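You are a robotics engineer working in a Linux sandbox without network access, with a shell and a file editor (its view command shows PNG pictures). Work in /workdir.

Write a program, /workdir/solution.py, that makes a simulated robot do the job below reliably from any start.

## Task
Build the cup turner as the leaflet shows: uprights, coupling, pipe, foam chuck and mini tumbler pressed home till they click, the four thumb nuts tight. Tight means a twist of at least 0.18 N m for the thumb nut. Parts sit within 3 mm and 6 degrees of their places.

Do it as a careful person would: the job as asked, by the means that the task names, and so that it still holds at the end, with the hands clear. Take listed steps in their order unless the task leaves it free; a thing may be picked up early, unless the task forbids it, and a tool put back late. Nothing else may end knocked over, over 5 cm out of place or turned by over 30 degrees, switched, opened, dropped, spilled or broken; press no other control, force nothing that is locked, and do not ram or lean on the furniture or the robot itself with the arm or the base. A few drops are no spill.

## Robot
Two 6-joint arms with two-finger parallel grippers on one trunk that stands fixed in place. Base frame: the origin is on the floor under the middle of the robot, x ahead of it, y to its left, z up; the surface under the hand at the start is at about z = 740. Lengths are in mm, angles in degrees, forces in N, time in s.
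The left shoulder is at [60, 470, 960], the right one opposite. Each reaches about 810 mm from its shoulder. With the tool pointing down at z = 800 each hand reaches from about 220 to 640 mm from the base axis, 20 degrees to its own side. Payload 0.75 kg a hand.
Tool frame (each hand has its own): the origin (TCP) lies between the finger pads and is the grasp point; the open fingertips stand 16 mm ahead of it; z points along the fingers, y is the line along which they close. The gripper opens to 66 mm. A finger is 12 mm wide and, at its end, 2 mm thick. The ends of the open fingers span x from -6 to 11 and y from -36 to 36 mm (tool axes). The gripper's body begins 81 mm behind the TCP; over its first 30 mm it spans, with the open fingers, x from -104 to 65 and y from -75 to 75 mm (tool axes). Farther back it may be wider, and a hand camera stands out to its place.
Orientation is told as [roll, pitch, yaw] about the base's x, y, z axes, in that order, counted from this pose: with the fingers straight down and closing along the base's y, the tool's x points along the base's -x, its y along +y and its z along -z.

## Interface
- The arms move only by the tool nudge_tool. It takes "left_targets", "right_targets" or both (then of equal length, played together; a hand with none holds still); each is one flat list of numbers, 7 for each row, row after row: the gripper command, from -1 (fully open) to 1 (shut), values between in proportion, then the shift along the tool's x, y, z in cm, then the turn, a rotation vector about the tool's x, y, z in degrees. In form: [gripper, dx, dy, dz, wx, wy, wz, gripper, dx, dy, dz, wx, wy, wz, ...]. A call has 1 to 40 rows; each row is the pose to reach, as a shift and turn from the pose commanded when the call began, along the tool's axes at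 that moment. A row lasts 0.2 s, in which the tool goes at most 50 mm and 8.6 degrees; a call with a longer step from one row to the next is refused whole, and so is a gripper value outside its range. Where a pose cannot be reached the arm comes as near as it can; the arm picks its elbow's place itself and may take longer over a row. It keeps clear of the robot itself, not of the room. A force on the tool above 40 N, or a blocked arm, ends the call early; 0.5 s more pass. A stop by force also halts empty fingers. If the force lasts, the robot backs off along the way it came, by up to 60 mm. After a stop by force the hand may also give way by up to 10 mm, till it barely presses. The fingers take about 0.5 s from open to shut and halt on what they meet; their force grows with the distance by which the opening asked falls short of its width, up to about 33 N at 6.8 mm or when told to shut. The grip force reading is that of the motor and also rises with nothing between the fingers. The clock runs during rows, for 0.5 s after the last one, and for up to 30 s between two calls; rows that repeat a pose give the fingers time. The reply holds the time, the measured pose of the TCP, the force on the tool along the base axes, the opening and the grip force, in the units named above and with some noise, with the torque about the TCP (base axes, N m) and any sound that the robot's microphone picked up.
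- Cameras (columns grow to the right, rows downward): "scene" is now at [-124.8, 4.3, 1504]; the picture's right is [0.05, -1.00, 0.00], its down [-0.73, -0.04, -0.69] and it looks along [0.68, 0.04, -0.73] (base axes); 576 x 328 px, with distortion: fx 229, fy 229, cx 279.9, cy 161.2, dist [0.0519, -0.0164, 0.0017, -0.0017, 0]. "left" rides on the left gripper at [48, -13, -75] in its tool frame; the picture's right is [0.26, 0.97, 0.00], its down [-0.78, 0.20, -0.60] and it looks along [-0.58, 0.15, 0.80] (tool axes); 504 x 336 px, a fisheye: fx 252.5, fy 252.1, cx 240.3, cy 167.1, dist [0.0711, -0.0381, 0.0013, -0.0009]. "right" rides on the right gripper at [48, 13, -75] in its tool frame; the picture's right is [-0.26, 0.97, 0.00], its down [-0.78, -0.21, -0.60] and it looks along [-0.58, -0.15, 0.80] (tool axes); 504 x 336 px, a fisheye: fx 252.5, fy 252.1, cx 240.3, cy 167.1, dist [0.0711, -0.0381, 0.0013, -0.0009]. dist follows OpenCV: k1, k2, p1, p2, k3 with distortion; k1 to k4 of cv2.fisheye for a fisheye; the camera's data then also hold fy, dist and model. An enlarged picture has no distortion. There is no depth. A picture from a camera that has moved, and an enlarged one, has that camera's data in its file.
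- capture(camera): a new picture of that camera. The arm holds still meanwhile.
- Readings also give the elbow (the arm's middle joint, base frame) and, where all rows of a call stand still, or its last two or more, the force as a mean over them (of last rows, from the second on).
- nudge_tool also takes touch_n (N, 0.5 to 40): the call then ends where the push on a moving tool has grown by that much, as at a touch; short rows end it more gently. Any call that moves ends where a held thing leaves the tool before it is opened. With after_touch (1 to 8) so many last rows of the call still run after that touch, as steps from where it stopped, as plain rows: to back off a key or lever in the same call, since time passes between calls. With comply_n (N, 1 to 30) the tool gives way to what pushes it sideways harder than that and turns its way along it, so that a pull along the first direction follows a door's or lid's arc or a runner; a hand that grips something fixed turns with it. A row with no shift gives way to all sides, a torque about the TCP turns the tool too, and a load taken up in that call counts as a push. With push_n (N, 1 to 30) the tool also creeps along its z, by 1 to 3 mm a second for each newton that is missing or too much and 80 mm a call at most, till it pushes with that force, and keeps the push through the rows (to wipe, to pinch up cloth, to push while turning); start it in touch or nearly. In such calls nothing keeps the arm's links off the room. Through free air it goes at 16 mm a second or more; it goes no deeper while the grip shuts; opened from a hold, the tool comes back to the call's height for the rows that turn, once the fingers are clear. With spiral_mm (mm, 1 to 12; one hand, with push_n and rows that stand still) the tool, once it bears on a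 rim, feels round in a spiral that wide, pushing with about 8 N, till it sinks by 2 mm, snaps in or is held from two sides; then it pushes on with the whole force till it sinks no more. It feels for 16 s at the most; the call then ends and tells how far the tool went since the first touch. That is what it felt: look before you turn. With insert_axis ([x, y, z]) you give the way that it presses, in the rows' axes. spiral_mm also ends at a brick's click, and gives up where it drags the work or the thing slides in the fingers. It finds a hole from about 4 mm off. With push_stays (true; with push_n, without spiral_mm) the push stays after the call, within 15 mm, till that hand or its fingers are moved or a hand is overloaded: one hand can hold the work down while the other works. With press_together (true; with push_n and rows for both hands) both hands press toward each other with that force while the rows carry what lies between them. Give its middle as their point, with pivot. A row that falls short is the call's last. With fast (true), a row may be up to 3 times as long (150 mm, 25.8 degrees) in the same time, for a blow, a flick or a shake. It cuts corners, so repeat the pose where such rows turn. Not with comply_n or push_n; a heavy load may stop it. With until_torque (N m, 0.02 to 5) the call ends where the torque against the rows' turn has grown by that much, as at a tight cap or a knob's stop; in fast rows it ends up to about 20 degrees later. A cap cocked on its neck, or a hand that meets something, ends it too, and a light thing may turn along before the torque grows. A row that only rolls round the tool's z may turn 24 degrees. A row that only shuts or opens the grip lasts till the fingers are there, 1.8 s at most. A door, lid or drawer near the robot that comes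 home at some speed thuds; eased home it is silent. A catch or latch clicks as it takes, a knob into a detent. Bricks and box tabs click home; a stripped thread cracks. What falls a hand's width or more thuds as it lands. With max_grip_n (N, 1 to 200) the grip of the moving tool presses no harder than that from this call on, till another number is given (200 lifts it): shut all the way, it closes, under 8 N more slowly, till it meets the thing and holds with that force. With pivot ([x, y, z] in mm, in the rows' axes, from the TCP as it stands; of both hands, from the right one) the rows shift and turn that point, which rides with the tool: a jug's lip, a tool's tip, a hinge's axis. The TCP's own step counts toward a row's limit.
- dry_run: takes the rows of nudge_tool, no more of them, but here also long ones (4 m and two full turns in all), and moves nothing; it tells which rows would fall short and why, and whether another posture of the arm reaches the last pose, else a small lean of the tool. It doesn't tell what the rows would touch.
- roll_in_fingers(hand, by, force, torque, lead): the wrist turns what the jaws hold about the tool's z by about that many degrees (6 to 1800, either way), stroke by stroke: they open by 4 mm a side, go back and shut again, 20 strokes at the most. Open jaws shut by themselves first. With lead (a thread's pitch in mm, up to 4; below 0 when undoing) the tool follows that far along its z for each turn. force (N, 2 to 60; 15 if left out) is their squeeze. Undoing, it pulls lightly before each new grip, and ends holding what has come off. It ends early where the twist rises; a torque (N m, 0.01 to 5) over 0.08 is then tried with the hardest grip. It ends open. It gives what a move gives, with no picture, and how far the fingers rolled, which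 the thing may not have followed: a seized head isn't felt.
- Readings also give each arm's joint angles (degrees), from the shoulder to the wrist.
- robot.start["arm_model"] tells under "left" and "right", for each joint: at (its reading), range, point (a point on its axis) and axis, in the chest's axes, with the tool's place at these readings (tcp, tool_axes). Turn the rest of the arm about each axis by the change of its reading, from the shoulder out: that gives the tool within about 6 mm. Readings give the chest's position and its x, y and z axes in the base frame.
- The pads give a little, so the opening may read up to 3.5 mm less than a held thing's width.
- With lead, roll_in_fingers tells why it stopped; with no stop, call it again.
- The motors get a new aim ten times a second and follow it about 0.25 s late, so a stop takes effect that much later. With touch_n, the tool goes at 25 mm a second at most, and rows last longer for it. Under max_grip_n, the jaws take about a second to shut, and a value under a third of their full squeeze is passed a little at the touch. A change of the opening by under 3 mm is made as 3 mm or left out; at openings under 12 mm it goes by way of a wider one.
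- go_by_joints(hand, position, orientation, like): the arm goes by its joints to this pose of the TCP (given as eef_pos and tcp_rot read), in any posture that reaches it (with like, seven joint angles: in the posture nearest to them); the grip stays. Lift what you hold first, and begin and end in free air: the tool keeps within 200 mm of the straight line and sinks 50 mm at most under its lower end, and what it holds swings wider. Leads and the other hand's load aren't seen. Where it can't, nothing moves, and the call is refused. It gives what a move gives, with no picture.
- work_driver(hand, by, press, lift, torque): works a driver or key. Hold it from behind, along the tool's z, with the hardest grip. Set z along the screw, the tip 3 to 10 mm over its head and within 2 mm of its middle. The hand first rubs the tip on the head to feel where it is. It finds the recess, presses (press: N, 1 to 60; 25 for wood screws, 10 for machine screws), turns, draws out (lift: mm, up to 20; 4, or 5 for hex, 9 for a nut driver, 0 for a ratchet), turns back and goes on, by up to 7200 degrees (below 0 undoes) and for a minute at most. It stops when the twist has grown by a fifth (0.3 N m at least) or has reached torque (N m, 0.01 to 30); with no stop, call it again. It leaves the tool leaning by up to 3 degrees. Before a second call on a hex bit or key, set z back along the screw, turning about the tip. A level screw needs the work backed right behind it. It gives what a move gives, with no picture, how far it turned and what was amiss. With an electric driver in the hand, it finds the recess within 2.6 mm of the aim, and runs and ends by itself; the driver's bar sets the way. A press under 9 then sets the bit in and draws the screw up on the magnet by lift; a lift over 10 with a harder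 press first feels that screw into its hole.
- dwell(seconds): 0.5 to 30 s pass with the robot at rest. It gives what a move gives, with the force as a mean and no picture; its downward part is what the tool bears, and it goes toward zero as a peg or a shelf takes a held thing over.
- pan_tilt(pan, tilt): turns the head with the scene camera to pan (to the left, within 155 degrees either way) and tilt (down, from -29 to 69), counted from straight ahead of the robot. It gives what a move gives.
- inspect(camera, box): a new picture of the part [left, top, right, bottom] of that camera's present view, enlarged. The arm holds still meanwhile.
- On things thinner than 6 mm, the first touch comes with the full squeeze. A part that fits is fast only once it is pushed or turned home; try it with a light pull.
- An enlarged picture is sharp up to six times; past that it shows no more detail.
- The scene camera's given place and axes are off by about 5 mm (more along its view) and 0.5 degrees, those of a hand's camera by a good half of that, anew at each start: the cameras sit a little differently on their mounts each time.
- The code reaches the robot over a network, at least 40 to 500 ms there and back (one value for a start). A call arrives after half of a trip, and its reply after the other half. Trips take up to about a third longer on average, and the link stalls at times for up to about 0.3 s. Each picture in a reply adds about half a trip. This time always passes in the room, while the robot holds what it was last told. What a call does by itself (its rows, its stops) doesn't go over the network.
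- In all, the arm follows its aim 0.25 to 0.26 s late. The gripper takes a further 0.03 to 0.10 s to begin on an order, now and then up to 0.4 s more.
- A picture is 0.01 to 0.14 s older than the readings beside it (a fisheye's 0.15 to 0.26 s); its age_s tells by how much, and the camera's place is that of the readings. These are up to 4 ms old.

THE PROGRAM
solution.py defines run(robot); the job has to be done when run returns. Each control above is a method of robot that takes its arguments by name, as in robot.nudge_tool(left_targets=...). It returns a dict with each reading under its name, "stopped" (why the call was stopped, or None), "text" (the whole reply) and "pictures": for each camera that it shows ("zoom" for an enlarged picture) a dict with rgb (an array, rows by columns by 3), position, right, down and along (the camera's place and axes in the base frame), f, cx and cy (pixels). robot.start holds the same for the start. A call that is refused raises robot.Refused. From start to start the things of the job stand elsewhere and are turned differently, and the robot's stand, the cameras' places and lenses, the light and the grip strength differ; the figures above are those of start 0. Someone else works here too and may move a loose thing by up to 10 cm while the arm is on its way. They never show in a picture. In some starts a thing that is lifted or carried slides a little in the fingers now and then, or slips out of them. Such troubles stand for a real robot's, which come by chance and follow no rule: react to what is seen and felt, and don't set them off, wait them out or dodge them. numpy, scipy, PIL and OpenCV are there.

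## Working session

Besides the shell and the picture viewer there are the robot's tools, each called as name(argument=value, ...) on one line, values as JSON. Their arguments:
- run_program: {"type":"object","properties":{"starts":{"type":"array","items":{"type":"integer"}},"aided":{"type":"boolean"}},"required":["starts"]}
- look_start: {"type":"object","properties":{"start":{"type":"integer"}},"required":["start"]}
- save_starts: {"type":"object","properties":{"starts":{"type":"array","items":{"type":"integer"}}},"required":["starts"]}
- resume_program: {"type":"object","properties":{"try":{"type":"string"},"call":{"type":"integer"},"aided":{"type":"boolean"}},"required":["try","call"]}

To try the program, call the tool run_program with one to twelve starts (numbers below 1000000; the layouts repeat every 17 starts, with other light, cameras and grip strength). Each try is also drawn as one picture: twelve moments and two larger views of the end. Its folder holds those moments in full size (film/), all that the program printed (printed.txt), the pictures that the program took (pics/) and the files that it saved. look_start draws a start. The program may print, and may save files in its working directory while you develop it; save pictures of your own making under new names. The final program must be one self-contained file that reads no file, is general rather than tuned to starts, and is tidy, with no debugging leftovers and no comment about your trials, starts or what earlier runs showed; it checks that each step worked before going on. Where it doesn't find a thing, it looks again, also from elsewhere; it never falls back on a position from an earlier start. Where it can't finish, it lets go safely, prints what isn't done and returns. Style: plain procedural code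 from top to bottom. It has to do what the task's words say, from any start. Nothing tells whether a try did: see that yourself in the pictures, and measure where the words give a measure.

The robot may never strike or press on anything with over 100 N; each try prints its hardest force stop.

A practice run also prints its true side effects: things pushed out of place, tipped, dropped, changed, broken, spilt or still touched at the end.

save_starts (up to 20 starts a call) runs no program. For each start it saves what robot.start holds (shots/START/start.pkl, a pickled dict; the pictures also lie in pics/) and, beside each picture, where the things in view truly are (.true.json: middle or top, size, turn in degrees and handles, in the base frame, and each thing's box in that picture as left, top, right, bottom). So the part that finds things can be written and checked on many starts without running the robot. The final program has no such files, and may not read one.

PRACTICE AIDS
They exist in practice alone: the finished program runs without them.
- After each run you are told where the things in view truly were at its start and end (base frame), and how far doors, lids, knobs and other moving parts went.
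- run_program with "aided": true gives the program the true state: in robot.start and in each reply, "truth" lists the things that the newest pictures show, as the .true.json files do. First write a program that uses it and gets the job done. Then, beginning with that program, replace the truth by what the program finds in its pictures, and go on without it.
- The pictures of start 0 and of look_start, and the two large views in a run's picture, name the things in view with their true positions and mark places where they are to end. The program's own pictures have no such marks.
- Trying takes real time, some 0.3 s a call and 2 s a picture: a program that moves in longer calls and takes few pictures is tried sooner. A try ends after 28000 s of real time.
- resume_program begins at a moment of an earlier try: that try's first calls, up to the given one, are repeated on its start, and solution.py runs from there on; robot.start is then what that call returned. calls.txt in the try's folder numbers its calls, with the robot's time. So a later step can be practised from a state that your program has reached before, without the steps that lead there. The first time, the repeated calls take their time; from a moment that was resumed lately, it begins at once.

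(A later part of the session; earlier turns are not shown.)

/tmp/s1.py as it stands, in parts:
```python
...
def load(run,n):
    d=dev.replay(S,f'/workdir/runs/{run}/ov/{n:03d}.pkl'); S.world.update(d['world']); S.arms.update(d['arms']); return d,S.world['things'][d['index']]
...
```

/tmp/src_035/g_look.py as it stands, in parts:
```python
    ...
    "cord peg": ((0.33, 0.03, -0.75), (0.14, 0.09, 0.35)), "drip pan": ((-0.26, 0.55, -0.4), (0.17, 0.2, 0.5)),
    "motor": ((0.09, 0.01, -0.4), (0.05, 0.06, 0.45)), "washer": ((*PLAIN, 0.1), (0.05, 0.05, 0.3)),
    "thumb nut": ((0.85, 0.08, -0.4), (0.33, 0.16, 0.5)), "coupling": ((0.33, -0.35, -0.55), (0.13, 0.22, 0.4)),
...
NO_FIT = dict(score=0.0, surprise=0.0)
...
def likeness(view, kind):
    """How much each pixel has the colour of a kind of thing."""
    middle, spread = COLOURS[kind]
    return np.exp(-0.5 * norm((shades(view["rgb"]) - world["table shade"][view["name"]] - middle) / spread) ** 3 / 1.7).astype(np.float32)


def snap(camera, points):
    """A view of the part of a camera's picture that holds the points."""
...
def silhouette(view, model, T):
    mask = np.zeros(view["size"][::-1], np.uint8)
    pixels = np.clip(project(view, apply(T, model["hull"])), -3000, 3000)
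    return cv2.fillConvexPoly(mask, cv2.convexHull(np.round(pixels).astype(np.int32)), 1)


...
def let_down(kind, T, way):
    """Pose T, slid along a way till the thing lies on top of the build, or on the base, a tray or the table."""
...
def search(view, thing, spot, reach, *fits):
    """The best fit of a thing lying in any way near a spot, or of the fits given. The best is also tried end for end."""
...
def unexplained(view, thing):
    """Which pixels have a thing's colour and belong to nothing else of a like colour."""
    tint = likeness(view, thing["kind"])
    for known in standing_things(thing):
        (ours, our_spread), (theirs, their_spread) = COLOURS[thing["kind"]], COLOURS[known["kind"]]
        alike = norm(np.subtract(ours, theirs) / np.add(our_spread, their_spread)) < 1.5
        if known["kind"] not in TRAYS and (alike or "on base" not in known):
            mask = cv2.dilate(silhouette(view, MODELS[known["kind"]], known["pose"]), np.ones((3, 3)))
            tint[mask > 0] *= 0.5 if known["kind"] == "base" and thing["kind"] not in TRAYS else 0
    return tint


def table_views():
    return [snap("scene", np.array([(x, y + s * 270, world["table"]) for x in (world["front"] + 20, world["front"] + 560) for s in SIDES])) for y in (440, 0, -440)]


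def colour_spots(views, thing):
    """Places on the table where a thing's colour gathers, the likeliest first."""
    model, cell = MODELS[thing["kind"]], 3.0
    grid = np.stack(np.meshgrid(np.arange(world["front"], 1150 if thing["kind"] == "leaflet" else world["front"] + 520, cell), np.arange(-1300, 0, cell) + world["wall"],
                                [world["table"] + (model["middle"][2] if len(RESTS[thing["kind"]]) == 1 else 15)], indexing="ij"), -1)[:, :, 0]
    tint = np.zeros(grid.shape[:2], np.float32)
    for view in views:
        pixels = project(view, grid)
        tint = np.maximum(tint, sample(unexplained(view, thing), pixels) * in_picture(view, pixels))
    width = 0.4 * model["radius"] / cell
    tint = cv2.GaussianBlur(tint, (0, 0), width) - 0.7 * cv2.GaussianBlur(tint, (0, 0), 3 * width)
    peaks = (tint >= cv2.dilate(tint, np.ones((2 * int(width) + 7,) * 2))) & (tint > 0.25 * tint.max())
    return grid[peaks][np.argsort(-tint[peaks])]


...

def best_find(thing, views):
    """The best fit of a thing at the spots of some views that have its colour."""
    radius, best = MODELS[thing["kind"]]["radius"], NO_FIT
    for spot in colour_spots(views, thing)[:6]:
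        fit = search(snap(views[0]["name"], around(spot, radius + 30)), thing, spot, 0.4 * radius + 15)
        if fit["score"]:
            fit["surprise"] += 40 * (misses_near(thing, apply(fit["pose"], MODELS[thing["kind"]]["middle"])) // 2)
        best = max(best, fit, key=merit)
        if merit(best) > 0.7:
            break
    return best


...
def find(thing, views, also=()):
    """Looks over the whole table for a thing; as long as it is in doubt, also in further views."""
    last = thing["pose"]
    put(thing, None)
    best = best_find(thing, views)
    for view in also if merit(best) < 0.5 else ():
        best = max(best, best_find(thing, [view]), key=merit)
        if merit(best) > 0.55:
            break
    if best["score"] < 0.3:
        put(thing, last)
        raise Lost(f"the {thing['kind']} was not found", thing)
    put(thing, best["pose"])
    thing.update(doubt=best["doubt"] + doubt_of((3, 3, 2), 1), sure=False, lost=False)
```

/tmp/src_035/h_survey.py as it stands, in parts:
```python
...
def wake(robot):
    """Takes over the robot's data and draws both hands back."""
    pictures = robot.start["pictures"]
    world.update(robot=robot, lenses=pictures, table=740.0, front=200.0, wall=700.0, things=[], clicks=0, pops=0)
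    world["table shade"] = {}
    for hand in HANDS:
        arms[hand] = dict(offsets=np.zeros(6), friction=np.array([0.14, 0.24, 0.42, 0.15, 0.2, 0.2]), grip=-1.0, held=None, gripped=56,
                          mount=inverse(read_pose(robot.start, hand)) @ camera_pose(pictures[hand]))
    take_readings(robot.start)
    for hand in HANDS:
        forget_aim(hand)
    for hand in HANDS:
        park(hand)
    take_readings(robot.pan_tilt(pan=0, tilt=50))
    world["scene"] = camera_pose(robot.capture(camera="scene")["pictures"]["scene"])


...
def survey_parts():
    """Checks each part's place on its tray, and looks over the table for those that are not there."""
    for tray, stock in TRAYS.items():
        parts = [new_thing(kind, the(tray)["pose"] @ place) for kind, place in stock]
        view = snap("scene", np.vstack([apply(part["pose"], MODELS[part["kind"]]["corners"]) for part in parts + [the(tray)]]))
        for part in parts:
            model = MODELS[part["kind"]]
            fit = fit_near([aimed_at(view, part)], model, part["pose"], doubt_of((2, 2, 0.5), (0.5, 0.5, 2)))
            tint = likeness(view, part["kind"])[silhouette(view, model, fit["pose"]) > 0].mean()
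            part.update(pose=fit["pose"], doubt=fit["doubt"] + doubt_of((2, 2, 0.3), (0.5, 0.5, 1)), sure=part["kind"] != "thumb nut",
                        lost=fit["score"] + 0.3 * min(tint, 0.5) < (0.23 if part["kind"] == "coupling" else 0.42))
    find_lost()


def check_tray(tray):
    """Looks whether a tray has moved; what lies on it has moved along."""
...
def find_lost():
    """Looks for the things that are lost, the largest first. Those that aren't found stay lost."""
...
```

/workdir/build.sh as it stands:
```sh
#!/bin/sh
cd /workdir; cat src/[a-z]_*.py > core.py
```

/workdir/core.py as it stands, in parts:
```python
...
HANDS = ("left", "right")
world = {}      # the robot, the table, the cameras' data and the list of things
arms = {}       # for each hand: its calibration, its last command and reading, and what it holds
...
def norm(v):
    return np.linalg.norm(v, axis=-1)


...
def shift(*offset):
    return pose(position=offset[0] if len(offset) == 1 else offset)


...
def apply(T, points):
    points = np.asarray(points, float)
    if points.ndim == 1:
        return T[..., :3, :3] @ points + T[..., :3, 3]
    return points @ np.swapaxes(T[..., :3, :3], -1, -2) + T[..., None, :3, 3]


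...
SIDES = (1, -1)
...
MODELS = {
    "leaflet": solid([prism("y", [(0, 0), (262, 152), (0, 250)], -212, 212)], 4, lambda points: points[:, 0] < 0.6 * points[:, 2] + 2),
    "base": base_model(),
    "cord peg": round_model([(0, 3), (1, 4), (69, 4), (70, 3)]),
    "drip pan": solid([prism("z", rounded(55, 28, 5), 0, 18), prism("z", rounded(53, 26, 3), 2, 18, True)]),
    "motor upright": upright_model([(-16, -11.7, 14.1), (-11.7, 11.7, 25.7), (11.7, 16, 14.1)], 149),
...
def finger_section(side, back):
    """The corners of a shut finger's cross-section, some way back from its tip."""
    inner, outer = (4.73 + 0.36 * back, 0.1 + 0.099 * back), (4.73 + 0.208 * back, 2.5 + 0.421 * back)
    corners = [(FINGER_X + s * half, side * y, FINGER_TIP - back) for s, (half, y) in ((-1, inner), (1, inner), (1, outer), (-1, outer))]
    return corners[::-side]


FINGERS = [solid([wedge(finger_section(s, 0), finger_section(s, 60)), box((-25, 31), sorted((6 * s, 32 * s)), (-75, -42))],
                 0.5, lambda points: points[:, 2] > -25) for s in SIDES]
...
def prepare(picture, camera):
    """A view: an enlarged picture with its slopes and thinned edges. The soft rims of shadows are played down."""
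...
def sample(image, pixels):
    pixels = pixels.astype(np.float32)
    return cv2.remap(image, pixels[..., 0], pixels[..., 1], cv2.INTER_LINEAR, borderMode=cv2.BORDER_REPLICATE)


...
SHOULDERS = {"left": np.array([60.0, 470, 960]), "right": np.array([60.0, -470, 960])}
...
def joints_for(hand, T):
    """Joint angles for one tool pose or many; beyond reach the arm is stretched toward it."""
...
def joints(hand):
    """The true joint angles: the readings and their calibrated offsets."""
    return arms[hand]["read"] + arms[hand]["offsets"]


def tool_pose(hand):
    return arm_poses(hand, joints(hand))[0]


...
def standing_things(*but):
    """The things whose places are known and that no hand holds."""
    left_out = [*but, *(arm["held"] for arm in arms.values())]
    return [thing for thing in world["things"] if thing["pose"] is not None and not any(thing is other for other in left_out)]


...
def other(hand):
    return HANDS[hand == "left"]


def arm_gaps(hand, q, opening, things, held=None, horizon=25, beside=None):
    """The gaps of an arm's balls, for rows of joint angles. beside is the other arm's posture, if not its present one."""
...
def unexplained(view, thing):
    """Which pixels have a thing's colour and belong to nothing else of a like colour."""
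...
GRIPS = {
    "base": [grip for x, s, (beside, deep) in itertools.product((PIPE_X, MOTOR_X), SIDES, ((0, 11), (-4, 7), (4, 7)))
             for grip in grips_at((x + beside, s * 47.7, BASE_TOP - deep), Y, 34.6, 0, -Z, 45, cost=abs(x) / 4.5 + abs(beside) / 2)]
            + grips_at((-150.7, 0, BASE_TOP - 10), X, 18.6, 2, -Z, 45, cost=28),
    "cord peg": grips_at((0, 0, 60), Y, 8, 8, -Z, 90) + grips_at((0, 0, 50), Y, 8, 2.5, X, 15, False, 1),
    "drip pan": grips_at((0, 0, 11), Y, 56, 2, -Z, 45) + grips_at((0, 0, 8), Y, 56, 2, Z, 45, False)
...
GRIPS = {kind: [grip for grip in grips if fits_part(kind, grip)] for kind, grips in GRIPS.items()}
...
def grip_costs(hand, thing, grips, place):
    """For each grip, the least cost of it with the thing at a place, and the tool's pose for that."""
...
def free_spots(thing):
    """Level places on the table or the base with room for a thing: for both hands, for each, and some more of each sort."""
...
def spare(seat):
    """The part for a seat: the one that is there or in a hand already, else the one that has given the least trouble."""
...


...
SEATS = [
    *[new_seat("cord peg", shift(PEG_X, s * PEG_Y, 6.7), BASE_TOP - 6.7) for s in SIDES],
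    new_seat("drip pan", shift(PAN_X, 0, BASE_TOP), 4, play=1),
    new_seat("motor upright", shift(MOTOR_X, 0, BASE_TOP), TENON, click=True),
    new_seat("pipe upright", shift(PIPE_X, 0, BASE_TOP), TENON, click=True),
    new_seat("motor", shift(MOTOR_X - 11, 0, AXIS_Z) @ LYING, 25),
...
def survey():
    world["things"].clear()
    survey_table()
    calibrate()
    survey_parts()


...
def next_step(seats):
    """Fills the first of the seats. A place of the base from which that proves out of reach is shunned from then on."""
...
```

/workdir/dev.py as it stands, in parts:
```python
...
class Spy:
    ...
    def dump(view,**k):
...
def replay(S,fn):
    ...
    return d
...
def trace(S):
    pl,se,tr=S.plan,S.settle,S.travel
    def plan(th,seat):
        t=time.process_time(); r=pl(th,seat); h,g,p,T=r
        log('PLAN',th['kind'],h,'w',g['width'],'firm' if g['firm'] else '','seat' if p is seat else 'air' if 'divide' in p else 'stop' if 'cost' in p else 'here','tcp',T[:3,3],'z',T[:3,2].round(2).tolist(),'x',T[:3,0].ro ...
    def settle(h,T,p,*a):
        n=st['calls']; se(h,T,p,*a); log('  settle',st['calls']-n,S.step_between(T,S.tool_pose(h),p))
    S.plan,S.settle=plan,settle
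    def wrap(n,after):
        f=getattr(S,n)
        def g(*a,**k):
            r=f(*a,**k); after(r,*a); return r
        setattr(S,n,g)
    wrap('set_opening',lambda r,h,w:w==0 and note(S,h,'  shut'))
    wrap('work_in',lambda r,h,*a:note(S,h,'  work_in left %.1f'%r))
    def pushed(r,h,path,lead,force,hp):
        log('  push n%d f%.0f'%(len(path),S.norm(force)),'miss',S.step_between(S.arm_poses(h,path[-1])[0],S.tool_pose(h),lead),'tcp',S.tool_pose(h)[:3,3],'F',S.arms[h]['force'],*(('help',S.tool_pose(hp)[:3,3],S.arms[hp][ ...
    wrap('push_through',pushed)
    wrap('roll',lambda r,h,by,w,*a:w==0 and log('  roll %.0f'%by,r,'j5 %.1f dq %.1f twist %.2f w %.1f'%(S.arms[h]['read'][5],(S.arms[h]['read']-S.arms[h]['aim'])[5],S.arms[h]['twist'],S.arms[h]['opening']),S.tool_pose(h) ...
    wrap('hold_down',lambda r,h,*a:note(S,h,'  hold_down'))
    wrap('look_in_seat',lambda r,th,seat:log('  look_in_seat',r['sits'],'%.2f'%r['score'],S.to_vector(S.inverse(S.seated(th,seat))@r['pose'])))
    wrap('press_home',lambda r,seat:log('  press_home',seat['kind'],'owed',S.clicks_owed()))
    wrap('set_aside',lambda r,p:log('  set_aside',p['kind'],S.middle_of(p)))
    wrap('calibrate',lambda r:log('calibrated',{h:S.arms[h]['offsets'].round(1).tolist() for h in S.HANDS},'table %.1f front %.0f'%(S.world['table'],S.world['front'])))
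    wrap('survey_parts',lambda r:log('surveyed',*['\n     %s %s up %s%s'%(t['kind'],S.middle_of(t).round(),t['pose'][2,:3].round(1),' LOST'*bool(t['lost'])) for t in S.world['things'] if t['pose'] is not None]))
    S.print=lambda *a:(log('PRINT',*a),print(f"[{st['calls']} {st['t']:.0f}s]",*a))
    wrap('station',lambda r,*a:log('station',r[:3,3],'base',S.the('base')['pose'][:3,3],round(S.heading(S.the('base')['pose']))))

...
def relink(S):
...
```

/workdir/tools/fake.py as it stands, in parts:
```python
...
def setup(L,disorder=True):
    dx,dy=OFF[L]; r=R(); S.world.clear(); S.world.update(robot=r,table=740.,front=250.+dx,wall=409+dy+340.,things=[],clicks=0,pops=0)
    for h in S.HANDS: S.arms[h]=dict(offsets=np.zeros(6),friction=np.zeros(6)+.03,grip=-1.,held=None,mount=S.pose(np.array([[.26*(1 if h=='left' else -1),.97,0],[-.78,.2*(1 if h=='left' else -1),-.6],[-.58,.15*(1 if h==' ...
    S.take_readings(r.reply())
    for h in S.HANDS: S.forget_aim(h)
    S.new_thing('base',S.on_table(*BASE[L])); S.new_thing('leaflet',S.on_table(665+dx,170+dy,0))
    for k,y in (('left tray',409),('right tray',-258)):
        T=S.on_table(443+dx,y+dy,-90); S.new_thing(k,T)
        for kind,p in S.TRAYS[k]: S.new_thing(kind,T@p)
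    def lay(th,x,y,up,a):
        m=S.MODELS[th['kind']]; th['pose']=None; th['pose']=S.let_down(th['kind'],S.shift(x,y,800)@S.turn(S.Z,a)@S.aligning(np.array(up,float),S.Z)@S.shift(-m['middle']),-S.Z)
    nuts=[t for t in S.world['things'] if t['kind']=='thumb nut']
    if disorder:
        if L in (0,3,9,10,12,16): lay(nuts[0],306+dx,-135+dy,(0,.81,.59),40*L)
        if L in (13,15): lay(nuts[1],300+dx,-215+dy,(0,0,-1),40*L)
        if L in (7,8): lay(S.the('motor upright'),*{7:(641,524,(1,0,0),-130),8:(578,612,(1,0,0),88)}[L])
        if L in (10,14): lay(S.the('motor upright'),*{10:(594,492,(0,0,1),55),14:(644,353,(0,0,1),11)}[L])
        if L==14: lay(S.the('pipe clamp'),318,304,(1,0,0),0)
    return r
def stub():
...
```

```bash
cd /workdir; python3 - <<'EOF'
import json,glob
for run in ('035_start22',):
  print([(f.split('/')[-1][:-5],round(j['f']),round(j['cx'])) for f in sorted(glob.glob(f'/workdir/runs/{run}/pics/*.json')) for j in [json.load(open(f))] if j['position'][2]>1400])
EOF
```

```text
[('000_scene', 224, 280), ('005_scene', 224, 280), ('006_zoom', 699, 637), ('007_zoom', 699, 288), ('008_zoom', 699, -63), ('009_zoom', 904, 347), ('010_zoom', 406, 323), ('011_zoom', 662, 396), ('012_zoom', 806, 655), ('013_zoom', 797, 111), ('014_zoom', 1240, 441), ('015_zoom', 843, 707), ('017_zoom', 976, 74), ('051_zoom', 906, 704), ('053_zoom', 1180, 39), ('054_zoom', 832, 662), ('055_zoom', 842, 287), ('056_zoom', 822, -82), ('057_zoom', 1246, 954), ('058_zoom', 1242, -43), ('060_zoom', 1220, 149), ('061_zoom', 1220, -117), ('160_zoom', 1235, 426), ('165_zoom', 1235, 426), ('182_zoom', 1201, 441), ('187_zoom', 1236, 443), ('208_zoom', 1220, 428), ('215_zoom', 1240, 430), ('240_zoom', 1095, 795), ('241_zoom', 1061, 64), ('242_zoom', 832, 662), ('243_zoom', 842, 287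), ('244_zoom', 822, -82), ('245_zoom', 1224, 797), ('246_zoom', 1220, 724), ('247_zoom', 1240, 705), ('248_zoom', 1227, 928), ('249_zoom', 1249, 966), ('250_zoom', 1225, 885), ('306_zoom', 1095, 795), ('307_zoom', 1061, 64), ('308_zoom', 832, 662), ('309_zoom', 842, 287), ('310_zoom', 822, -82), ('311_zoom', 1224, 797), ('312_zoom', 1220, 724), ('313_zoom', 1240, 705), ('314_zoom', 1227, 928), ('315_zoom', 1249, 966), ('316_zoom', 1225, 885), ('371_zoom', 1095, 795), ('372_zoom', 1061, 64), ('373_zoom', 832, 662), ('374_zoom', 842, 287), ('375_zoom', 822, -82), ('376_zoom', 1224, 797), ('377_zoom', 1220, 724), ('378_zoom', 1240, 705), ('379_zoom', 1227, 928), ('380_zoom', 1249, 966), ('381_zoom', 1225, 885), ('435_zoom', 1095, 795), ('436_zoom', 1061, 64), ('437_zoom', 832, 662), ('438_zoom', 842, 287), ('439_zoom', 822, -82), ('440_zoom', 1224, 797), ('441_zoom', 1220, 724), ('442_zoom', 1227, 928), ('443_zoom', 1240, 705), ('444_zoom', 1249, 966), ('445_zoom', 1225, 885)]
```

```bash
cd /workdir; cat > /tmp/n1.py <<'EOF'
import sys,json,glob; sys.path.insert(0,'/workdir'); import dev, core as S, numpy as np, cv2
from PIL import Image
def view(run,n):
    fn=f'/workdir/runs/{run}/pics/{n:03d}_zoom.'; j=json.load(open(fn+'json'))
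    return dict(S.prepare(dict(j,rgb=np.array(Image.open(fn+'png').convert('RGB'))),S.world['scene']),name='scene')
if __name__=='__main__':
    run='035_start22'
    d=dev.replay(S,f'/workdir/runs/{run}/ov/133.pkl'); S.world.update(d['world']); S.arms.update(d['arms'])
    old,new=[view(run,n) for n in (54,55,56)],[view(run,n) for n in (242,243,244)]
    th=S.world['things'][d['index']]
    rows=[]
    for a,b in zip(old,new):
        fresh=(S.norm(b['edges'])>0.6)&(cv2.dilate(S.norm(a['edges']),np.ones((5,5)))<0.3)
        nov=0.12+np.minimum(cv2.GaussianBlur(fresh.astype(np.float32),(0,0),4)*15,1)
        t=S.unexplained(b,th)
        rows.append(np.hstack([b['rgb'][...,::-1],np.dstack([nov*220]*3),np.dstack([t*255]*3)]))
    cv2.imwrite('/tmp/m.jpg',np.vstack(rows))
EOF
python3 /tmp/n1.py
```

```text
[ WARN:0@1.927] global loadsave.cpp:1063 imwrite_ Unsupported depth image for selected encoder is fallbacked to CV_8U.
```

View /tmp/m.jpg

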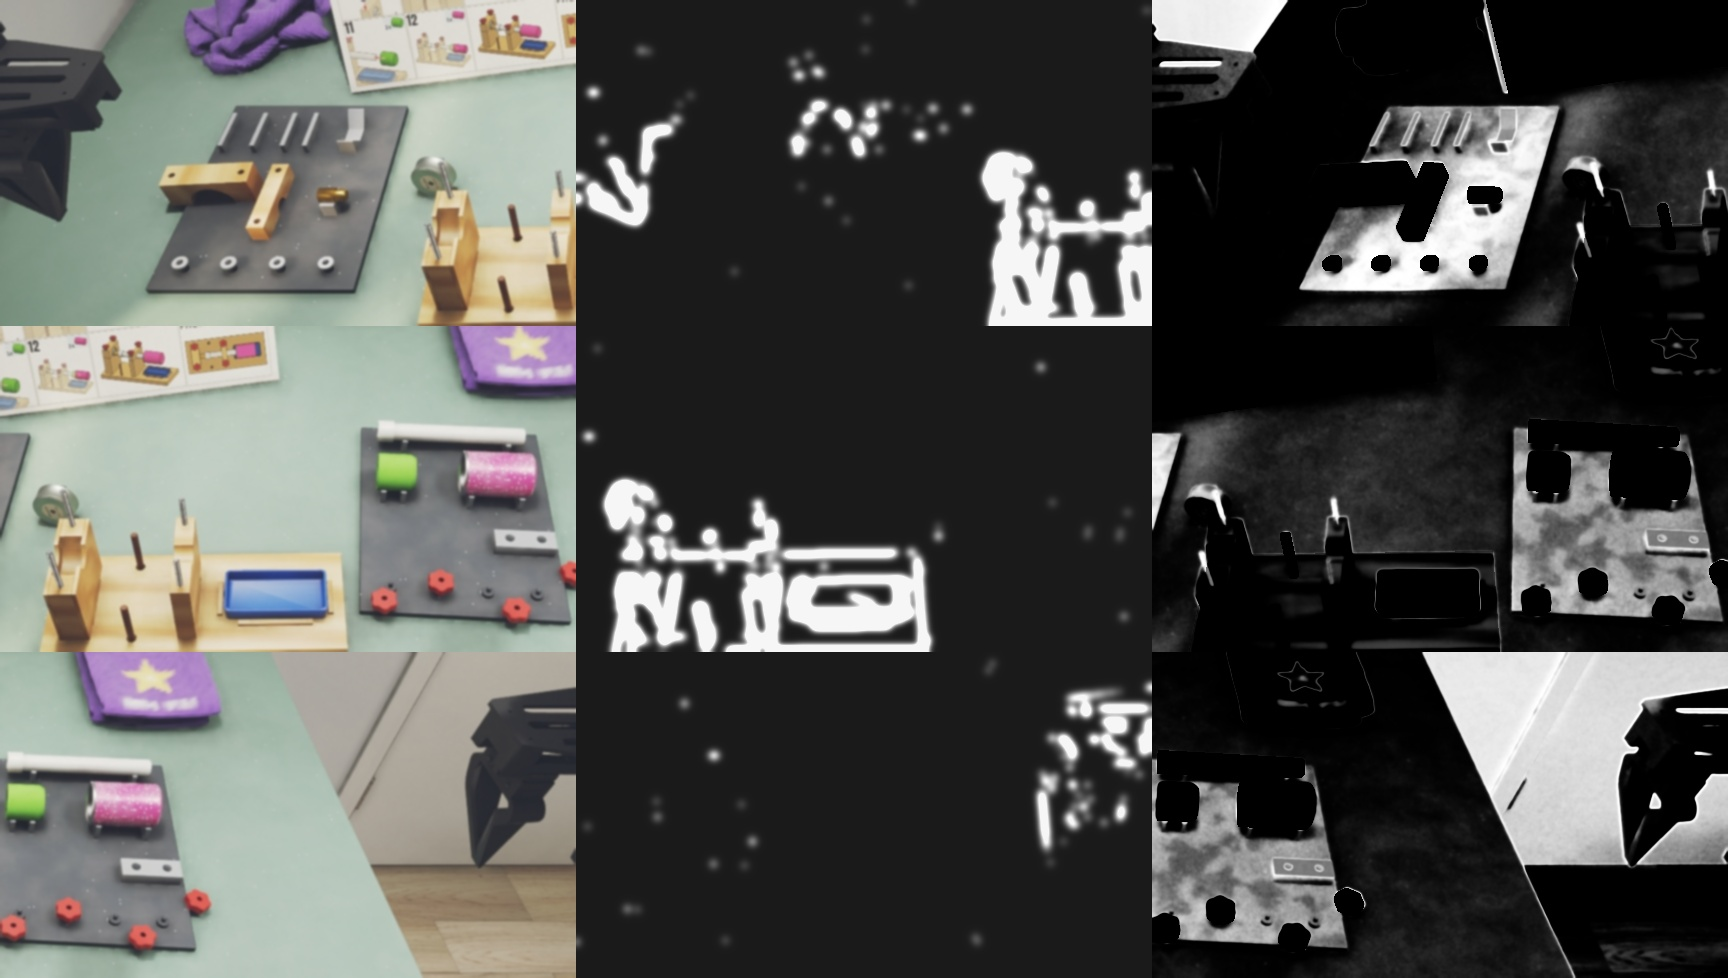

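```bash
cd /workdir; cat > /tmp/e2.py <<'EOF'
import sys; sys.path.insert(0,'/tmp'); from ed import *
sub('src/g_look.py','"motor": ((0.09, 0.01, -0.4), (0.05, 0.06, 0.45))','"motor": ((0.07, 0, -0.45), (0.07, 0.07, 0.42))')
cut('src/g_look.py','def table_views():','def colour_spots','''def table_views():
    """Views of the whole table. Their novelty is high near edges that were not there at the end of the survey."""
    views = [snap("scene", np.array([(x, y + s * 270, world["table"]) for x in (world["front"] + 20, world["front"] + 560) for s in SIDES]))
             for y in (440, 0, -440)]
    for view, earlier in zip(views, world["surveyed"]):
        fresh = (norm(view["edges"]) > 0.6) & (cv2.dilate(norm(earlier["edges"]), np.ones((5, 5))) < 0.3)
        view["novelty"] = 0.12 + np.minimum(15 * cv2.GaussianBlur(fresh.astype(np.float32), (0, 0), 4), 1)
    return views


''')
sub('src/g_look.py','sample(unexplained(view, thing), pixels) * in_picture','sample(unexplained(view, thing) * view.get("novelty", 1), pixels) * in_picture')
sub('src/g_look.py','''    tint = likeness(view, thing["kind"])
    for known''','''    tint = likeness(view, thing["kind"])
    if view["name"] in HANDS:
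        for finger, side in zip(FINGERS, SIDES):
            tint *= 1 - silhouette(view, finger, tool_pose(view["name"]) @ shift(0, side * arms[view["name"]]["opening"] / 2, 0))
    for known''')
cut('src/g_look.py','def best_find(','        fit = search(','''def best_find(thing, views, first=()):
    """The best fit of a thing at some first spots, and at those that have its colour in some views."""
    radius, best = MODELS[thing["kind"]]["radius"], NO_FIT
    for spot in [*first, *colour_spots(views, thing)[:6]]:
''')
sub('src/g_look.py','''    best = best_find(thing, views)
''','''    best = best_find(thing, views, [] if last is None else [apply(let_down(thing["kind"], last, -Z), MODELS[thing["kind"]]["middle"])])
''')
sub('src/h_survey.py','things=[], clicks=0, pops=0)','things=[], surveyed=[], clicks=0, pops=0)')
sub('src/h_survey.py','''    find_lost()

''','''    find_lost()
    world["surveyed"] = table_views()

''')
EOF
python3 /tmp/e2.py && ./build.sh && cat > /tmp/n2.py <<'EOF'
import sys; sys.path.insert(0,'/tmp'); from n1 import *
run='035_start22'
d=dev.replay(S,f'/workdir/runs/{run}/ov/133.pkl'); S.world.update(d['world']); S.arms.update(d['arms'])
S.world['surveyed']=[view(run,n) for n in (54,55,56)]; new=iter([view(run,n) for n in (242,243,244)])
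S.snap=lambda *a:next(new)
th=S.world['things'][d['index']]; v=S.table_views(); sp=S.colour_spots(v,th); print(sp[:8])
f=S.search(v[0],th,sp[0],25); print(f['score'],f['overlap'],S.apply(f['pose'],S.MODELS['motor']['middle']),f['pose'][2,:3])
import viz
v[0]['raw']=v[0]['rgb'].astype(np.uint8)
d=dev.replay(S,f'/workdir/runs/{run}/ov/145.pkl'); S.world.update(d['world']); S.arms.update(d['arms'])
t=S.unexplained(d['view'],S.world['things'][d['index']])
m=sum(S.silhouette(d['view'],f_,S.tool_pose('left')@S.shift(0,s*S.arms['left']['opening']/2,0)) for f_,s in zip(S.FINGERS,S.SIDES))
print(m.mean())
EOF
python3 /tmp/n2.py; grep -n "^def solid" -A22 src/b_solids.py
```

```text
[[580.  289.8 754.9]
 [664.  496.8 754.9]
 [544.  127.8 754.9]
 [469.  274.8 754.9]
 [676.  361.8 754.9]
 [634.  406.8 754.9]]
0.5709273832086639 0.0192815117857546 [558.8 277.3 764.5] [ 1.  0. -0.]
1.0
107:def solid(pieces, step=1.0, shown=lambda points: True):
108-    """A model made of pieces that are added or cut away in turn; shown picks the edges that pictures show well."""
109-    for piece in pieces:
110-        if piece["cut"]:
111-            beyond = (piece["rings"] + [[-0.5 * Z], [0.5 * Z]])[..., np.argsort(piece["order"])]
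112-            mouths = np.median(distance(dict(pieces=pieces[:1]), beyond), 1) > 0
113-            piece["span"] = piece["span"] + mouths * np.array([-30, 30])
114-    edges = [piece_edges(piece, step) for piece in pieces]
115-    points, along, left, right = (np.concatenate(column) for column in zip(*edges))
116-    circle = arc((0, 0), 0.7, 11.25, 348.75, 16)
117-    around = points[:, None] + circle[:, :1] * left[:, None] + circle[:, 1:] * np.cross(along, left)[:, None]
118-    filled = (distance(dict(pieces=pieces), around) < 0).mean(1)
119-    sharp = (left * right).sum(1) < 0.85
120-    square = (left * right).sum(1) < 0.3
121-    cut = np.concatenate([np.full(len(e[0]), piece["cut"]) for e, piece in zip(edges, pieces)])
122-    real = (filled > 0.05) & (filled < 0.95) & ~(square & (np.abs(filled - 0.5) < 0.1)) & (sharp | ~cut)
123-    k = real & shown(points)
124-    return with_bounds(dict(pieces=pieces, points=points[k], along=along[k], left=left[k], right=right[k], sharp=sharp[k],
125-                            length=np.full(k.sum(), step), hull=points[real][ConvexHull(points[real]).vertices]), points[real])
126-
127-
128-def group(members):
129-    """One model for several (model, pose) that move together."""
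```

```bash
cd /workdir; cat > /tmp/e3.py <<'EOF'
import sys; sys.path.insert(0,'/tmp'); from ed import *
sub('src/g_look.py','''    if view["name"] in HANDS:
        for finger, side in zip(FINGERS, SIDES):
            tint *= 1 - silhouette(view, finger, tool_pose(view["name"]) @ shift(0, side * arms[view["name"]]["opening"] / 2, 0))
''','''    for s in SIDES if view["name"] in HANDS else ():
        finger = dict(hull=finger_section(s, 0) + finger_section(s, 60))
        tint *= 1 - silhouette(view, finger, tool_pose(view["name"]) @ shift(0, s * arms[view["name"]]["opening"] / 2, 0))
''')
EOF
python3 /tmp/e3.py && ./build.sh && cat > /tmp/n2.py <<'EOF'
import sys; sys.path.insert(0,'/tmp'); from n1 import *
run='035_start22'; ims=[]
for n in (141,145):
    d=dev.replay(S,f'/workdir/runs/{run}/ov/{n}.pkl'); S.world.update(d['world']); S.arms.update(d['arms'])
    t=S.unexplained(d['view'],S.world['things'][d['index']]); ims+= [d['pic']['rgb'][...,::-1],np.dstack([t*255]*3).astype(np.uint8)]
cv2.imwrite('/tmp/m.jpg',np.hstack(ims))
EOF
python3 /tmp/n2.py; sed -i 's/things=\[\],clicks/things=[],surveyed=[],clicks/; s/grip=-1.,held=None,mount/grip=-1.,gripped=56,held=None,mount/' tools/fake.py; (python3 tools/fake.py 0 1 2 3 4 5 6 7 8 > /tmp/f1.txt 2>&1 & python3 tools/fake.py 9 10 11 12 13 14 15 16 > /tmp/f2.txt 2>&1; wait); cat /tmp/f1.txt /tmp/f2.txt
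```

```text
0 t 1134 calls 358 pics 96 cpu 63 BASE [300.  52.] | cord peg l[-11, -48] R<30 R>seat30 | cord peg R<15 R>seat15 | thumb nut R<39 R>stop15 L<0 L>seat0 | thumb nut R<0 R>stop0 L<0 L>seat0 | pipe R<21 R>seat21 | thumb nut R<0 R>stop0 L<0 L>seat0
1 t 1165 calls 368 pics 98 cpu 71 BASE [312.  34.] | cord peg l[-5, 48] R<30 R>seat30 | cord peg R<15 R>seat15 | thumb nut R<0 R>stop0 L<0 L>seat0 | thumb nut R<0 R>stop0 L<0 L>seat0 | pipe R<21 R>seat21 | thumb nut R<15 R>stop15 L<15 L>stop15 L<0 L>seat0
2 t 1139 calls 358 pics 96 cpu 62 BASE [301.  34.] | cord peg l[-5, 48] R<30 R>seat30 | cord peg R<15 R>seat15 | thumb nut R<0 R>stop0 L<0 L>seat0 | thumb nut R<0 R>stop0 L<0 L>seat0 | pipe R<21 R>seat21 | thumb nut R<45 R>stop45 L<0 L>seat0
3 t 717 calls 233 pics 64 cpu 49 BASE [312.  10.] | cord peg r[-11, -48] R<15 R>seat15 | cord peg R<15 R>seat15 | thumb nut R<9 R>stop45 L<30 L>stop30 L<0 L>seat0 | thumb nut R<0 R>stop0 L<15 L>stop15 L<0 L>seat0 | FAILED ['R<21', 'R>seat15'] no clear way was found <module> next_step mount fit_part hold_down poise travel
4 t 748 calls 242 pics 66 cpu 46 BASE [358.  34.] | cord peg r[-122, 48] r[-5, -48] R<30 R>seat30 | cord peg R<15 R>seat15 | motor L<15 L>seat0 | thumb nut R<0 R>stop0 L<0 L>stop0 L<0 L>seat0 | thumb nut R<0 R>stop0 L<0 L>stop0 L<0 L>seat0 | FAILED ['R<21', 'R>seat21'] no clear way was found <module> next_step mount fit_part hold_down poise travel
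5 t 1291 calls 409 pics 106 cpu 92 BASE [412.  82.] | cord peg l[-11, -48] R<0 R>air90 L<air90 L>seat0 | cord peg R<45 R>seat45 | drip pan R<15 R>seat15 | pipe upright L<15 L>seat15 | motor L<15 L>seat0 | thumb nut R<0 R>stop0 L<0 L>seat0 | thumb nut R<0 R>stop0 L<0 L>seat0 | pipe R<33 R>air33 L<air15 L>seat0 | thumb nut R<0 R>stop0 L<15 L>stop15 L<0 L>seat0 | thumb nut R<0 R>stop0 L<15 L>stop15 L<0 L>seat0 | foam chuck R<15 R>seat15 | tumbler R<15 R>seat15
6 t 1164 calls 366 pics 98 cpu 56 BASE [312. -14.] | cord peg l[-5, -48] R<15 R>seat15 | thumb nut R<0 R>stop0 L<15 L>stop15 L<0 L>seat0 | thumb nut R<0 R>stop0 L<15 L>stop15 L<0 L>seat0 | pipe R<15 R>seat15
7 t 1269 calls 403 pics 106 cpu 70 BASE [412.  22.] | cord peg r[-122, -48] r[-5, -48] R<45 R>seat45 | cord peg R<30 R>seat30 | motor upright L<15 L>stop15 L<45 L>stop45 L<0 L>seat0 | pipe upright L<15 L>seat15 | motor L<15 L>seat0 | thumb nut R<15 R>stop15 L<15 L>stop15 L<0 L>seat0 | thumb nut R<15 R>stop15 L<15 L>stop15 L<0 L>seat0 | pipe R<33 R>seat30 | washer L<15 L>seat15 | washer L<15 L>seat15 | BASE [412. -68.] | thumb nut l[-125, -3] R<0 R>seat0
8 t 697 calls 225 pics 62 cpu 39 BASE [362.  46.] | cord peg l[-5, -48] R<30 R>seat30 | cord peg R<15 R>seat15 | motor upright L<30 L>stop60 L<0 L>seat0 | thumb nut R<0 R>stop0 L<0 L>seat0 | thumb nut R<0 R>stop0 L<0 L>seat0 | FAILED ['R<33', 'R>seat30'] no clear way was found <module> next_step mount fit_part hold_down poise travel
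9 t 722 calls 234 pics 64 cpu 51 BASE [312.  10.] | cord peg l[-5, 48] R<15 R>seat15 | cord peg R<15 R>seat15 | thumb nut R<39 R>stop15 L<15 L>stop15 L<0 L>seat0 | thumb nut R<0 R>stop0 L<15 L>stop15 L<0 L>seat0 | FAILED ['R<21', 'R>seat15'] no clear way was found <module> next_step mount fit_part hold_down poise travel
10 t 1144 calls 358 pics 96 cpu 64 BASE [312.  46.] | cord peg l[-5, -48] R<30 R>seat30 | cord peg R<15 R>seat15 | thumb nut R<41 R>stop15 L<0 L>seat0 | thumb nut R<0 R>stop0 L<0 L>seat0 | pipe R<21 R>seat21 | thumb nut R<45 R>stop45 L<0 L>seat0
11 t 1295 calls 409 pics 106 cpu 111 BASE [412.  82.] | cord peg l[-11, -48] R<0 R>air90 L<air90 L>seat0 | cord peg R<45 R>seat45 | drip pan R<15 R>seat15 | pipe upright L<15 L>seat15 | motor L<15 L>seat0 | thumb nut R<0 R>stop0 L<0 L>seat0 | thumb nut R<0 R>stop0 L<0 L>seat0 | pipe R<33 R>air33 L<air15 L>seat0 | thumb nut R<0 R>stop0 L<15 L>stop15 L<0 L>seat0 | thumb nut R<0 R>stop0 L<15 L>stop15 L<0 L>seat0 | foam chuck R<15 R>seat15 | tumbler R<15 R>seat15
12 t 659 calls 214 pics 60 cpu 40 BASE [362.  46.] | cord peg l[-11, -48] R<30 R>seat30 | cord peg R<15 R>seat15 | motor L<15 L>seat0 | thumb nut R<31 R>stop30 L<0 L>seat0 | thumb nut R<0 R>stop0 L<0 L>seat0 | FAILED ['R<33', 'R>seat30'] no clear way was found <module> next_step mount fit_part hold_down poise travel
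13 t 1420 calls 453 pics 116 cpu 116 BASE [462. 142.] | cord peg l[-11, -48] R<0 R>air90 L<air90 L>seat0 | cord peg R<0 R>air90 L<air90 L>seat0 | drip pan R<30 R>seat30 | motor upright L<30 L>stop30 L<0 L>seat0 | pipe upright L<15 L>seat15 | motor L<30 L>seat0 | thumb nut R<15 R>stop15 L<0 L>seat0 | thumb nut R<0 R>air90 L<air77 L>stop15 L<0 L>seat0 | pipe ASIDE tumbler [ 461. -380.  767.] R<41 R>air33 L<air15 L>seat0 | thumb nut R<15 R>stop15 L<0 L>seat0 | BASE [462.  82.] | thumb nut l[-125, 3] R<0 R>stop0 L<15 L>stop15 L<0 L>seat0 | foam chuck R<33 R>stop30 R<15 R>seat21 | tumbler R<0 R>seat15
14 t 1186 calls 375 pics 100 cpu 64 BASE [362. -38.] | cord peg r[-5, -48] R<15 R>seat15 | motor upright L<45 L>seat45 | pipe upright L<15 L>seat15 | motor L<15 L>seat0 | thumb nut R<0 R>stop0 L<45 L>stop45 L<0 L>seat0 | thumb nut R<0 R>stop0 L<45 L>stop45 L<0 L>seat0 | pipe R<15 R>seat15 | pipe clamp L<30 L>stop60 L<45 L>seat45 | washer L<15 L>seat15
15 t 1189 calls 375 pics 100 cpu 72 BASE [312.  34.] | cord peg l[-11, -48] R<30 R>seat30 | cord peg R<15 R>seat15 | thumb nut R<0 R>stop0 L<0 L>seat0 | thumb nut R<0 R>air90 L<air77 L>stop15 L<0 L>seat0 | pipe R<21 R>seat21 | thumb nut R<15 R>stop15 L<15 L>stop15 L<0 L>seat0
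16 t 718 calls 234 pics 64 cpu 47 BASE [362.  28.] | cord peg l[-11, -48] R<30 R>seat30 | cord peg R<15 R>seat15 | motor L<15 L>seat0 | thumb nut R<41 R>stop15 L<0 L>stop0 L<0 L>seat0 | thumb nut R<0 R>stop0 L<15 L>stop15 L<0 L>seat0 | FAILED ['R<21', 'R>seat21'] no clear way was found <module> next_step mount fit_part hold_down poise travel
```

View /tmp/m.jpg

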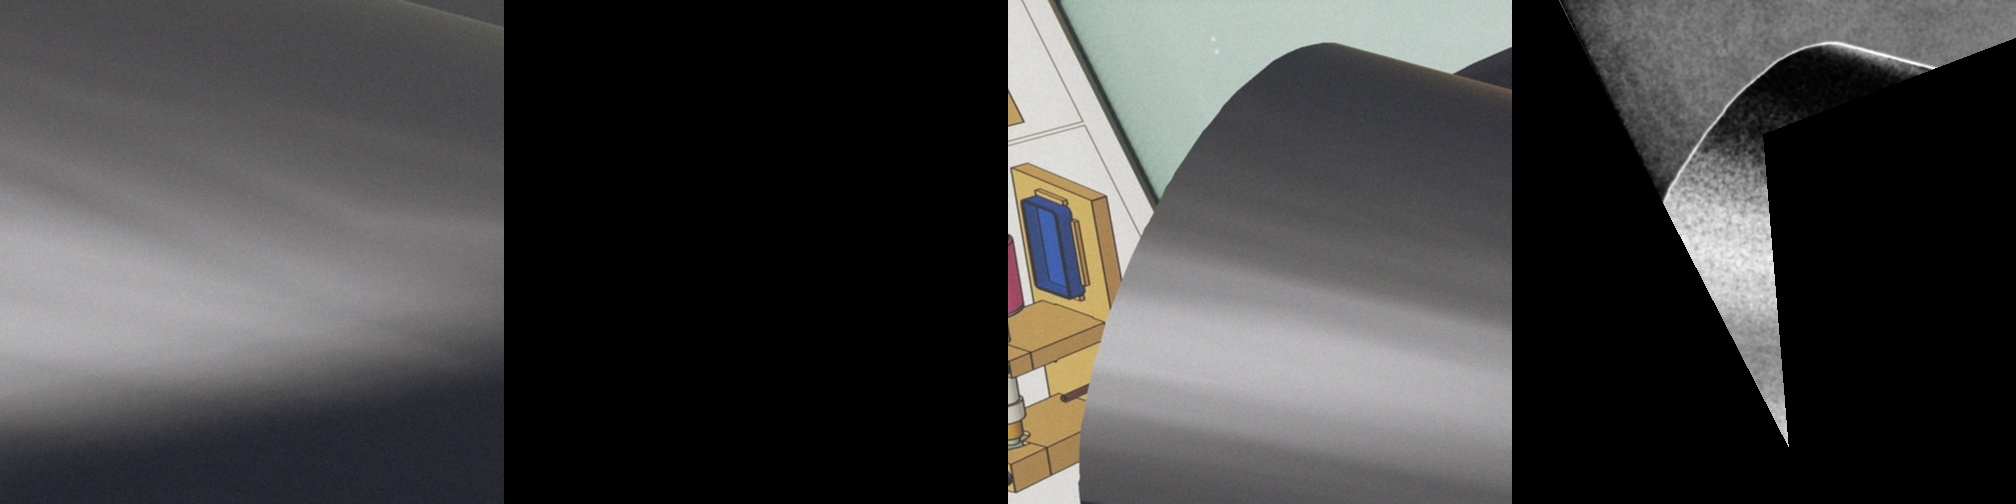

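```bash
cd /workdir; sed -i 's/finger = dict(hull=finger_section(s, 0) + finger_section(s, 60))/finger = dict(hull=finger_section(s, 0) + finger_section(s, 72))/' src/g_look.py; mkdir -p /tmp/old; cat /tmp/src_035/[a-z]_*.py > /tmp/old/core.py; sed "s#sys.path.insert(0,'/workdir')#sys.path[:0]=['/tmp/old','/workdir']#" tools/fake.py > /tmp/old/fake.py; cd /tmp/old; (N=13 python3 fake.py 3 4 & N=13 python3 fake.py 6 16; wait)
```

```text
3 t 488 calls 209 pics 58 cpu 41 BASE [312.  10.] | cord peg r[-11, -48] R<15 R>seat15 | cord peg R<15 R>seat15 | FAILED ['R<9', 'R>stop45', 'R<15', 'R>stop15', 'R<15', 'R>stop15', 'R<15', 'R>stop15', 'R<15', 'R>stop15', 'R<15', 'R>stop15', 'R<15', 'R>stop15'] the thumb nut could not be brought to its place <module> next_step mount fit_part bring
6 t 750 calls 246 pics 68 cpu 43 BASE [312. -14.] | cord peg l[-5, -48] R<15 R>seat15 | thumb nut R<15 R>stop15 L<15 L>stop15 L<0 L>seat0 | thumb nut R<15 R>stop15 L<15 L>stop15 L<0 L>seat0 | pipe R<15 R>seat15
4 t 790 calls 256 pics 70 cpu 33 BASE [358.  34.] | cord peg r[-122, 48] l[-5, -48] R<30 R>seat30 | cord peg R<15 R>seat15 | motor L<15 L>seat0 | thumb nut R<0 R>stop0 L<0 L>stop0 L<0 L>seat0 | thumb nut R<0 R>stop0 L<0 L>stop0 L<0 L>seat0 | pipe R<21 R>seat21
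16 t 756 calls 246 pics 68 cpu 34 BASE [362.  28.] | cord peg l[-11, -48] R<30 R>seat30 | cord peg R<15 R>seat15 | motor L<15 L>seat0 | thumb nut R<41 R>stop15 L<0 L>stop0 L<0 L>seat0 | thumb nut R<0 R>stop0 L<0 L>stop0 L<0 L>seat0 | pipe R<21 R>seat21
```

```bash
cd /workdir; ./build.sh; cat > /tmp/d5.py <<'EOF'
import sys; sys.path[:0]=['/workdir/tools']; from fake import *
L,K=int(sys.argv[1]),int(sys.argv[2]); stub(); r=setup(L)
for k in range(K): S.next_step(S.SEATS[k:])
import pickle; w={k:v for k,v in S.world.items() if k!='robot'}; pickle.dump((w,S.arms,r.cmd,r.w),open(f'/tmp/fake_{L}_{K}.pkl','wb'))
EOF
cat > /tmp/d6.py <<'EOF'
import sys,pickle; sys.path[:0]=['/workdir/tools']; from fake import *
def load(L,K):
    stub(); r=setup(L); w,a,r.cmd,r.w=pickle.load(open(f'/tmp/fake_{L}_{K}.pkl','rb')); S.world.update(w); S.arms.update(a); dev.relink(S); return r
EOF
(python3 /tmp/d5.py 4 9 & python3 /tmp/d5.py 4 12; wait); cat > /tmp/d7.py <<'EOF'
from d6 import *
r=load(4,9); th=S.spare(S.SEATS[9]); sp=S.free_spots(th)
G=S.GRIPS['thumb nut']; firm=[g for g in G if g['firm']]
for s in sp:
    pl={'pose':S.shift(s),'way out':25*S.Z}
    print(s,[round(S.norm((s-S.SHOULDERS[h])[:2])) for h in S.HANDS],[(S.grip_costs(h,th,firm,pl)[0].min().round(1),S.grip_costs(h,th,G,pl)[0].min().round(1)) for h in S.HANDS])
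EOF
cd /tmp; python3 d7.py
```

```text
[305. -34. 762.] [560, 500] [(np.float64(inf), np.float64(2.4)), (np.float64(inf), np.float64(2.3))]
[331.1 460.  740. ] [271, 969] [(np.float64(2.4), np.float64(2.2)), (np.float64(inf), np.float64(inf))]
[ 331.1 -164.   740. ] [690, 409] [(np.float64(inf), np.float64(inf)), (np.float64(2.0), np.float64(2.0))]
[463.1  88.  740. ] [555, 688] [(np.float64(2.9), np.float64(2.8)), (np.float64(inf), np.float64(inf))]
[ 305. -114.  762.] [633, 432] [(np.float64(inf), np.float64(3.8)), (np.float64(2.0), np.float64(2.0))]
[305. -66. 762.] [589, 472] [(np.float64(inf), np.float64(2.9)), (np.float64(2.0), np.float64(2.0))]
[331.1 496.  740. ] [272, 1003] [(np.float64(2.4), np.float64(2.2)), (np.float64(inf), np.float64(inf))]
[ 331.1 -200.   740. ] [723, 383] [(np.float64(inf), np.float64(inf)), (np.float64(2.0), np.float64(1.9))]
[487.1  64.  740. ] [589, 684] [(np.float64(inf), np.float64(3.3)), (np.float64(inf), np.float64(inf))]
[ 411. -106.  762.] [675, 506] [(np.float64(inf), np.float64(5.1)), (np.float64(2.0), np.float64(2.0))]
[411. -34. 762.] [614, 560] [(np.float64(inf), np.float64(inf)), (np.float64(inf), np.float64(3.0))]
[367.1 460.  740. ] [307, 979] [(np.float64(2.3), np.float64(2.1)), (np.float64(inf), np.float64(inf))]
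[ 367.1 -176.   740. ] [715, 425] [(np.float64(inf), np.float64(inf)), (np.float64(2.0), np.float64(2.0))]
[511.1  88.  740. ] [591, 718] [(np.float64(inf), np.float64(2.6)), (np.float64(inf), np.float64(inf))]
[411. -66. 762.] [641, 535] [(np.float64(inf), np.float64(inf)), (np.float64(2.2), np.float64(2.2))]
```

```bash
cd /tmp; cat > /tmp/d7.py <<'EOF'
from d6 import *
r=load(4,12)
tr=S.travel
def travel(h,T,*a):
    try: tr(h,T,*a)
    except S.Setback:
        print(h,T.round(2),S.joints_for(h,T),S.joints(h)); print('gap end',S.arm_gaps(h,S.joints_for(h,T)[None],S.arms[h]['opening'],S.standing_things()).min(), S.arms[h]['opening']); print(S.tool_pose(S.other(h)).round(2)); raise
S.travel=travel
S.next_step(S.SEATS[12:])
EOF
python3 d7.py 2>&1 | head -30
```

```text
left [[ -0.9   0.    0.5 300.6]
 [ -0.    1.   -0.  -56. ]
 [ -0.5  -0.   -0.9 797.4]
 [  0.    0.    0.    1. ]] [-75.   51.9  63.3  33.5  61.  -90.7] [-23.8 -34.3 113.1   0.  101.2 -23.8]
gap end 17.73783302523158 25.0
[[  0.1  -1.    0.2 355.3]
 [ -1.   -0.    0.3  95.8]
 [ -0.2  -0.3  -0.9 865.1]
 [  0.    0.    0.    1. ]]
Traceback (most recent call last):
  File "/tmp/d7.py", line 9, in <module>
    S.next_step(S.SEATS[12:])
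    ~~~~~~~~~~~^^^^^^^^^^^^^^
  File "/workdir/core.py", line 2187, in next_step
    mount(seats[0])
    ~~~~~^^^^^^^^^^
  File "/workdir/core.py", line 2089, in mount
    fit_part(thing, seat)
    ~~~~~~~~^^^^^^^^^^^^^
  File "/workdir/core.py", line 2033, in fit_part
    hold_down(helper, joints_for(hand, np.array([tool, before])))
    ~~~~~~~~~^^^^^^^^^^^^^^^^^^^^^^^^^^^^^^^^^^^^^^^^^^^^^^^^^^^^
  File "/workdir/core.py", line 1993, in hold_down
    glide(hand, shift(-2 * Z) @ poise(hand, BRACING_SPOTS, -Z, beside), 30, False)
                                ~~~~~^^^^^^^^^^^^^^^^^^^^^^^^^^^^^^^^^
  File "/workdir/core.py", line 1988, in poise
    travel(hand, shift(-20 * way) @ tool)
    ~~~~~~^^^^^^^^^^^^^^^^^^^^^^^^^^^^^^^
  File "/tmp/d7.py", line 5, in travel
    try: tr(h,T,*a)
```

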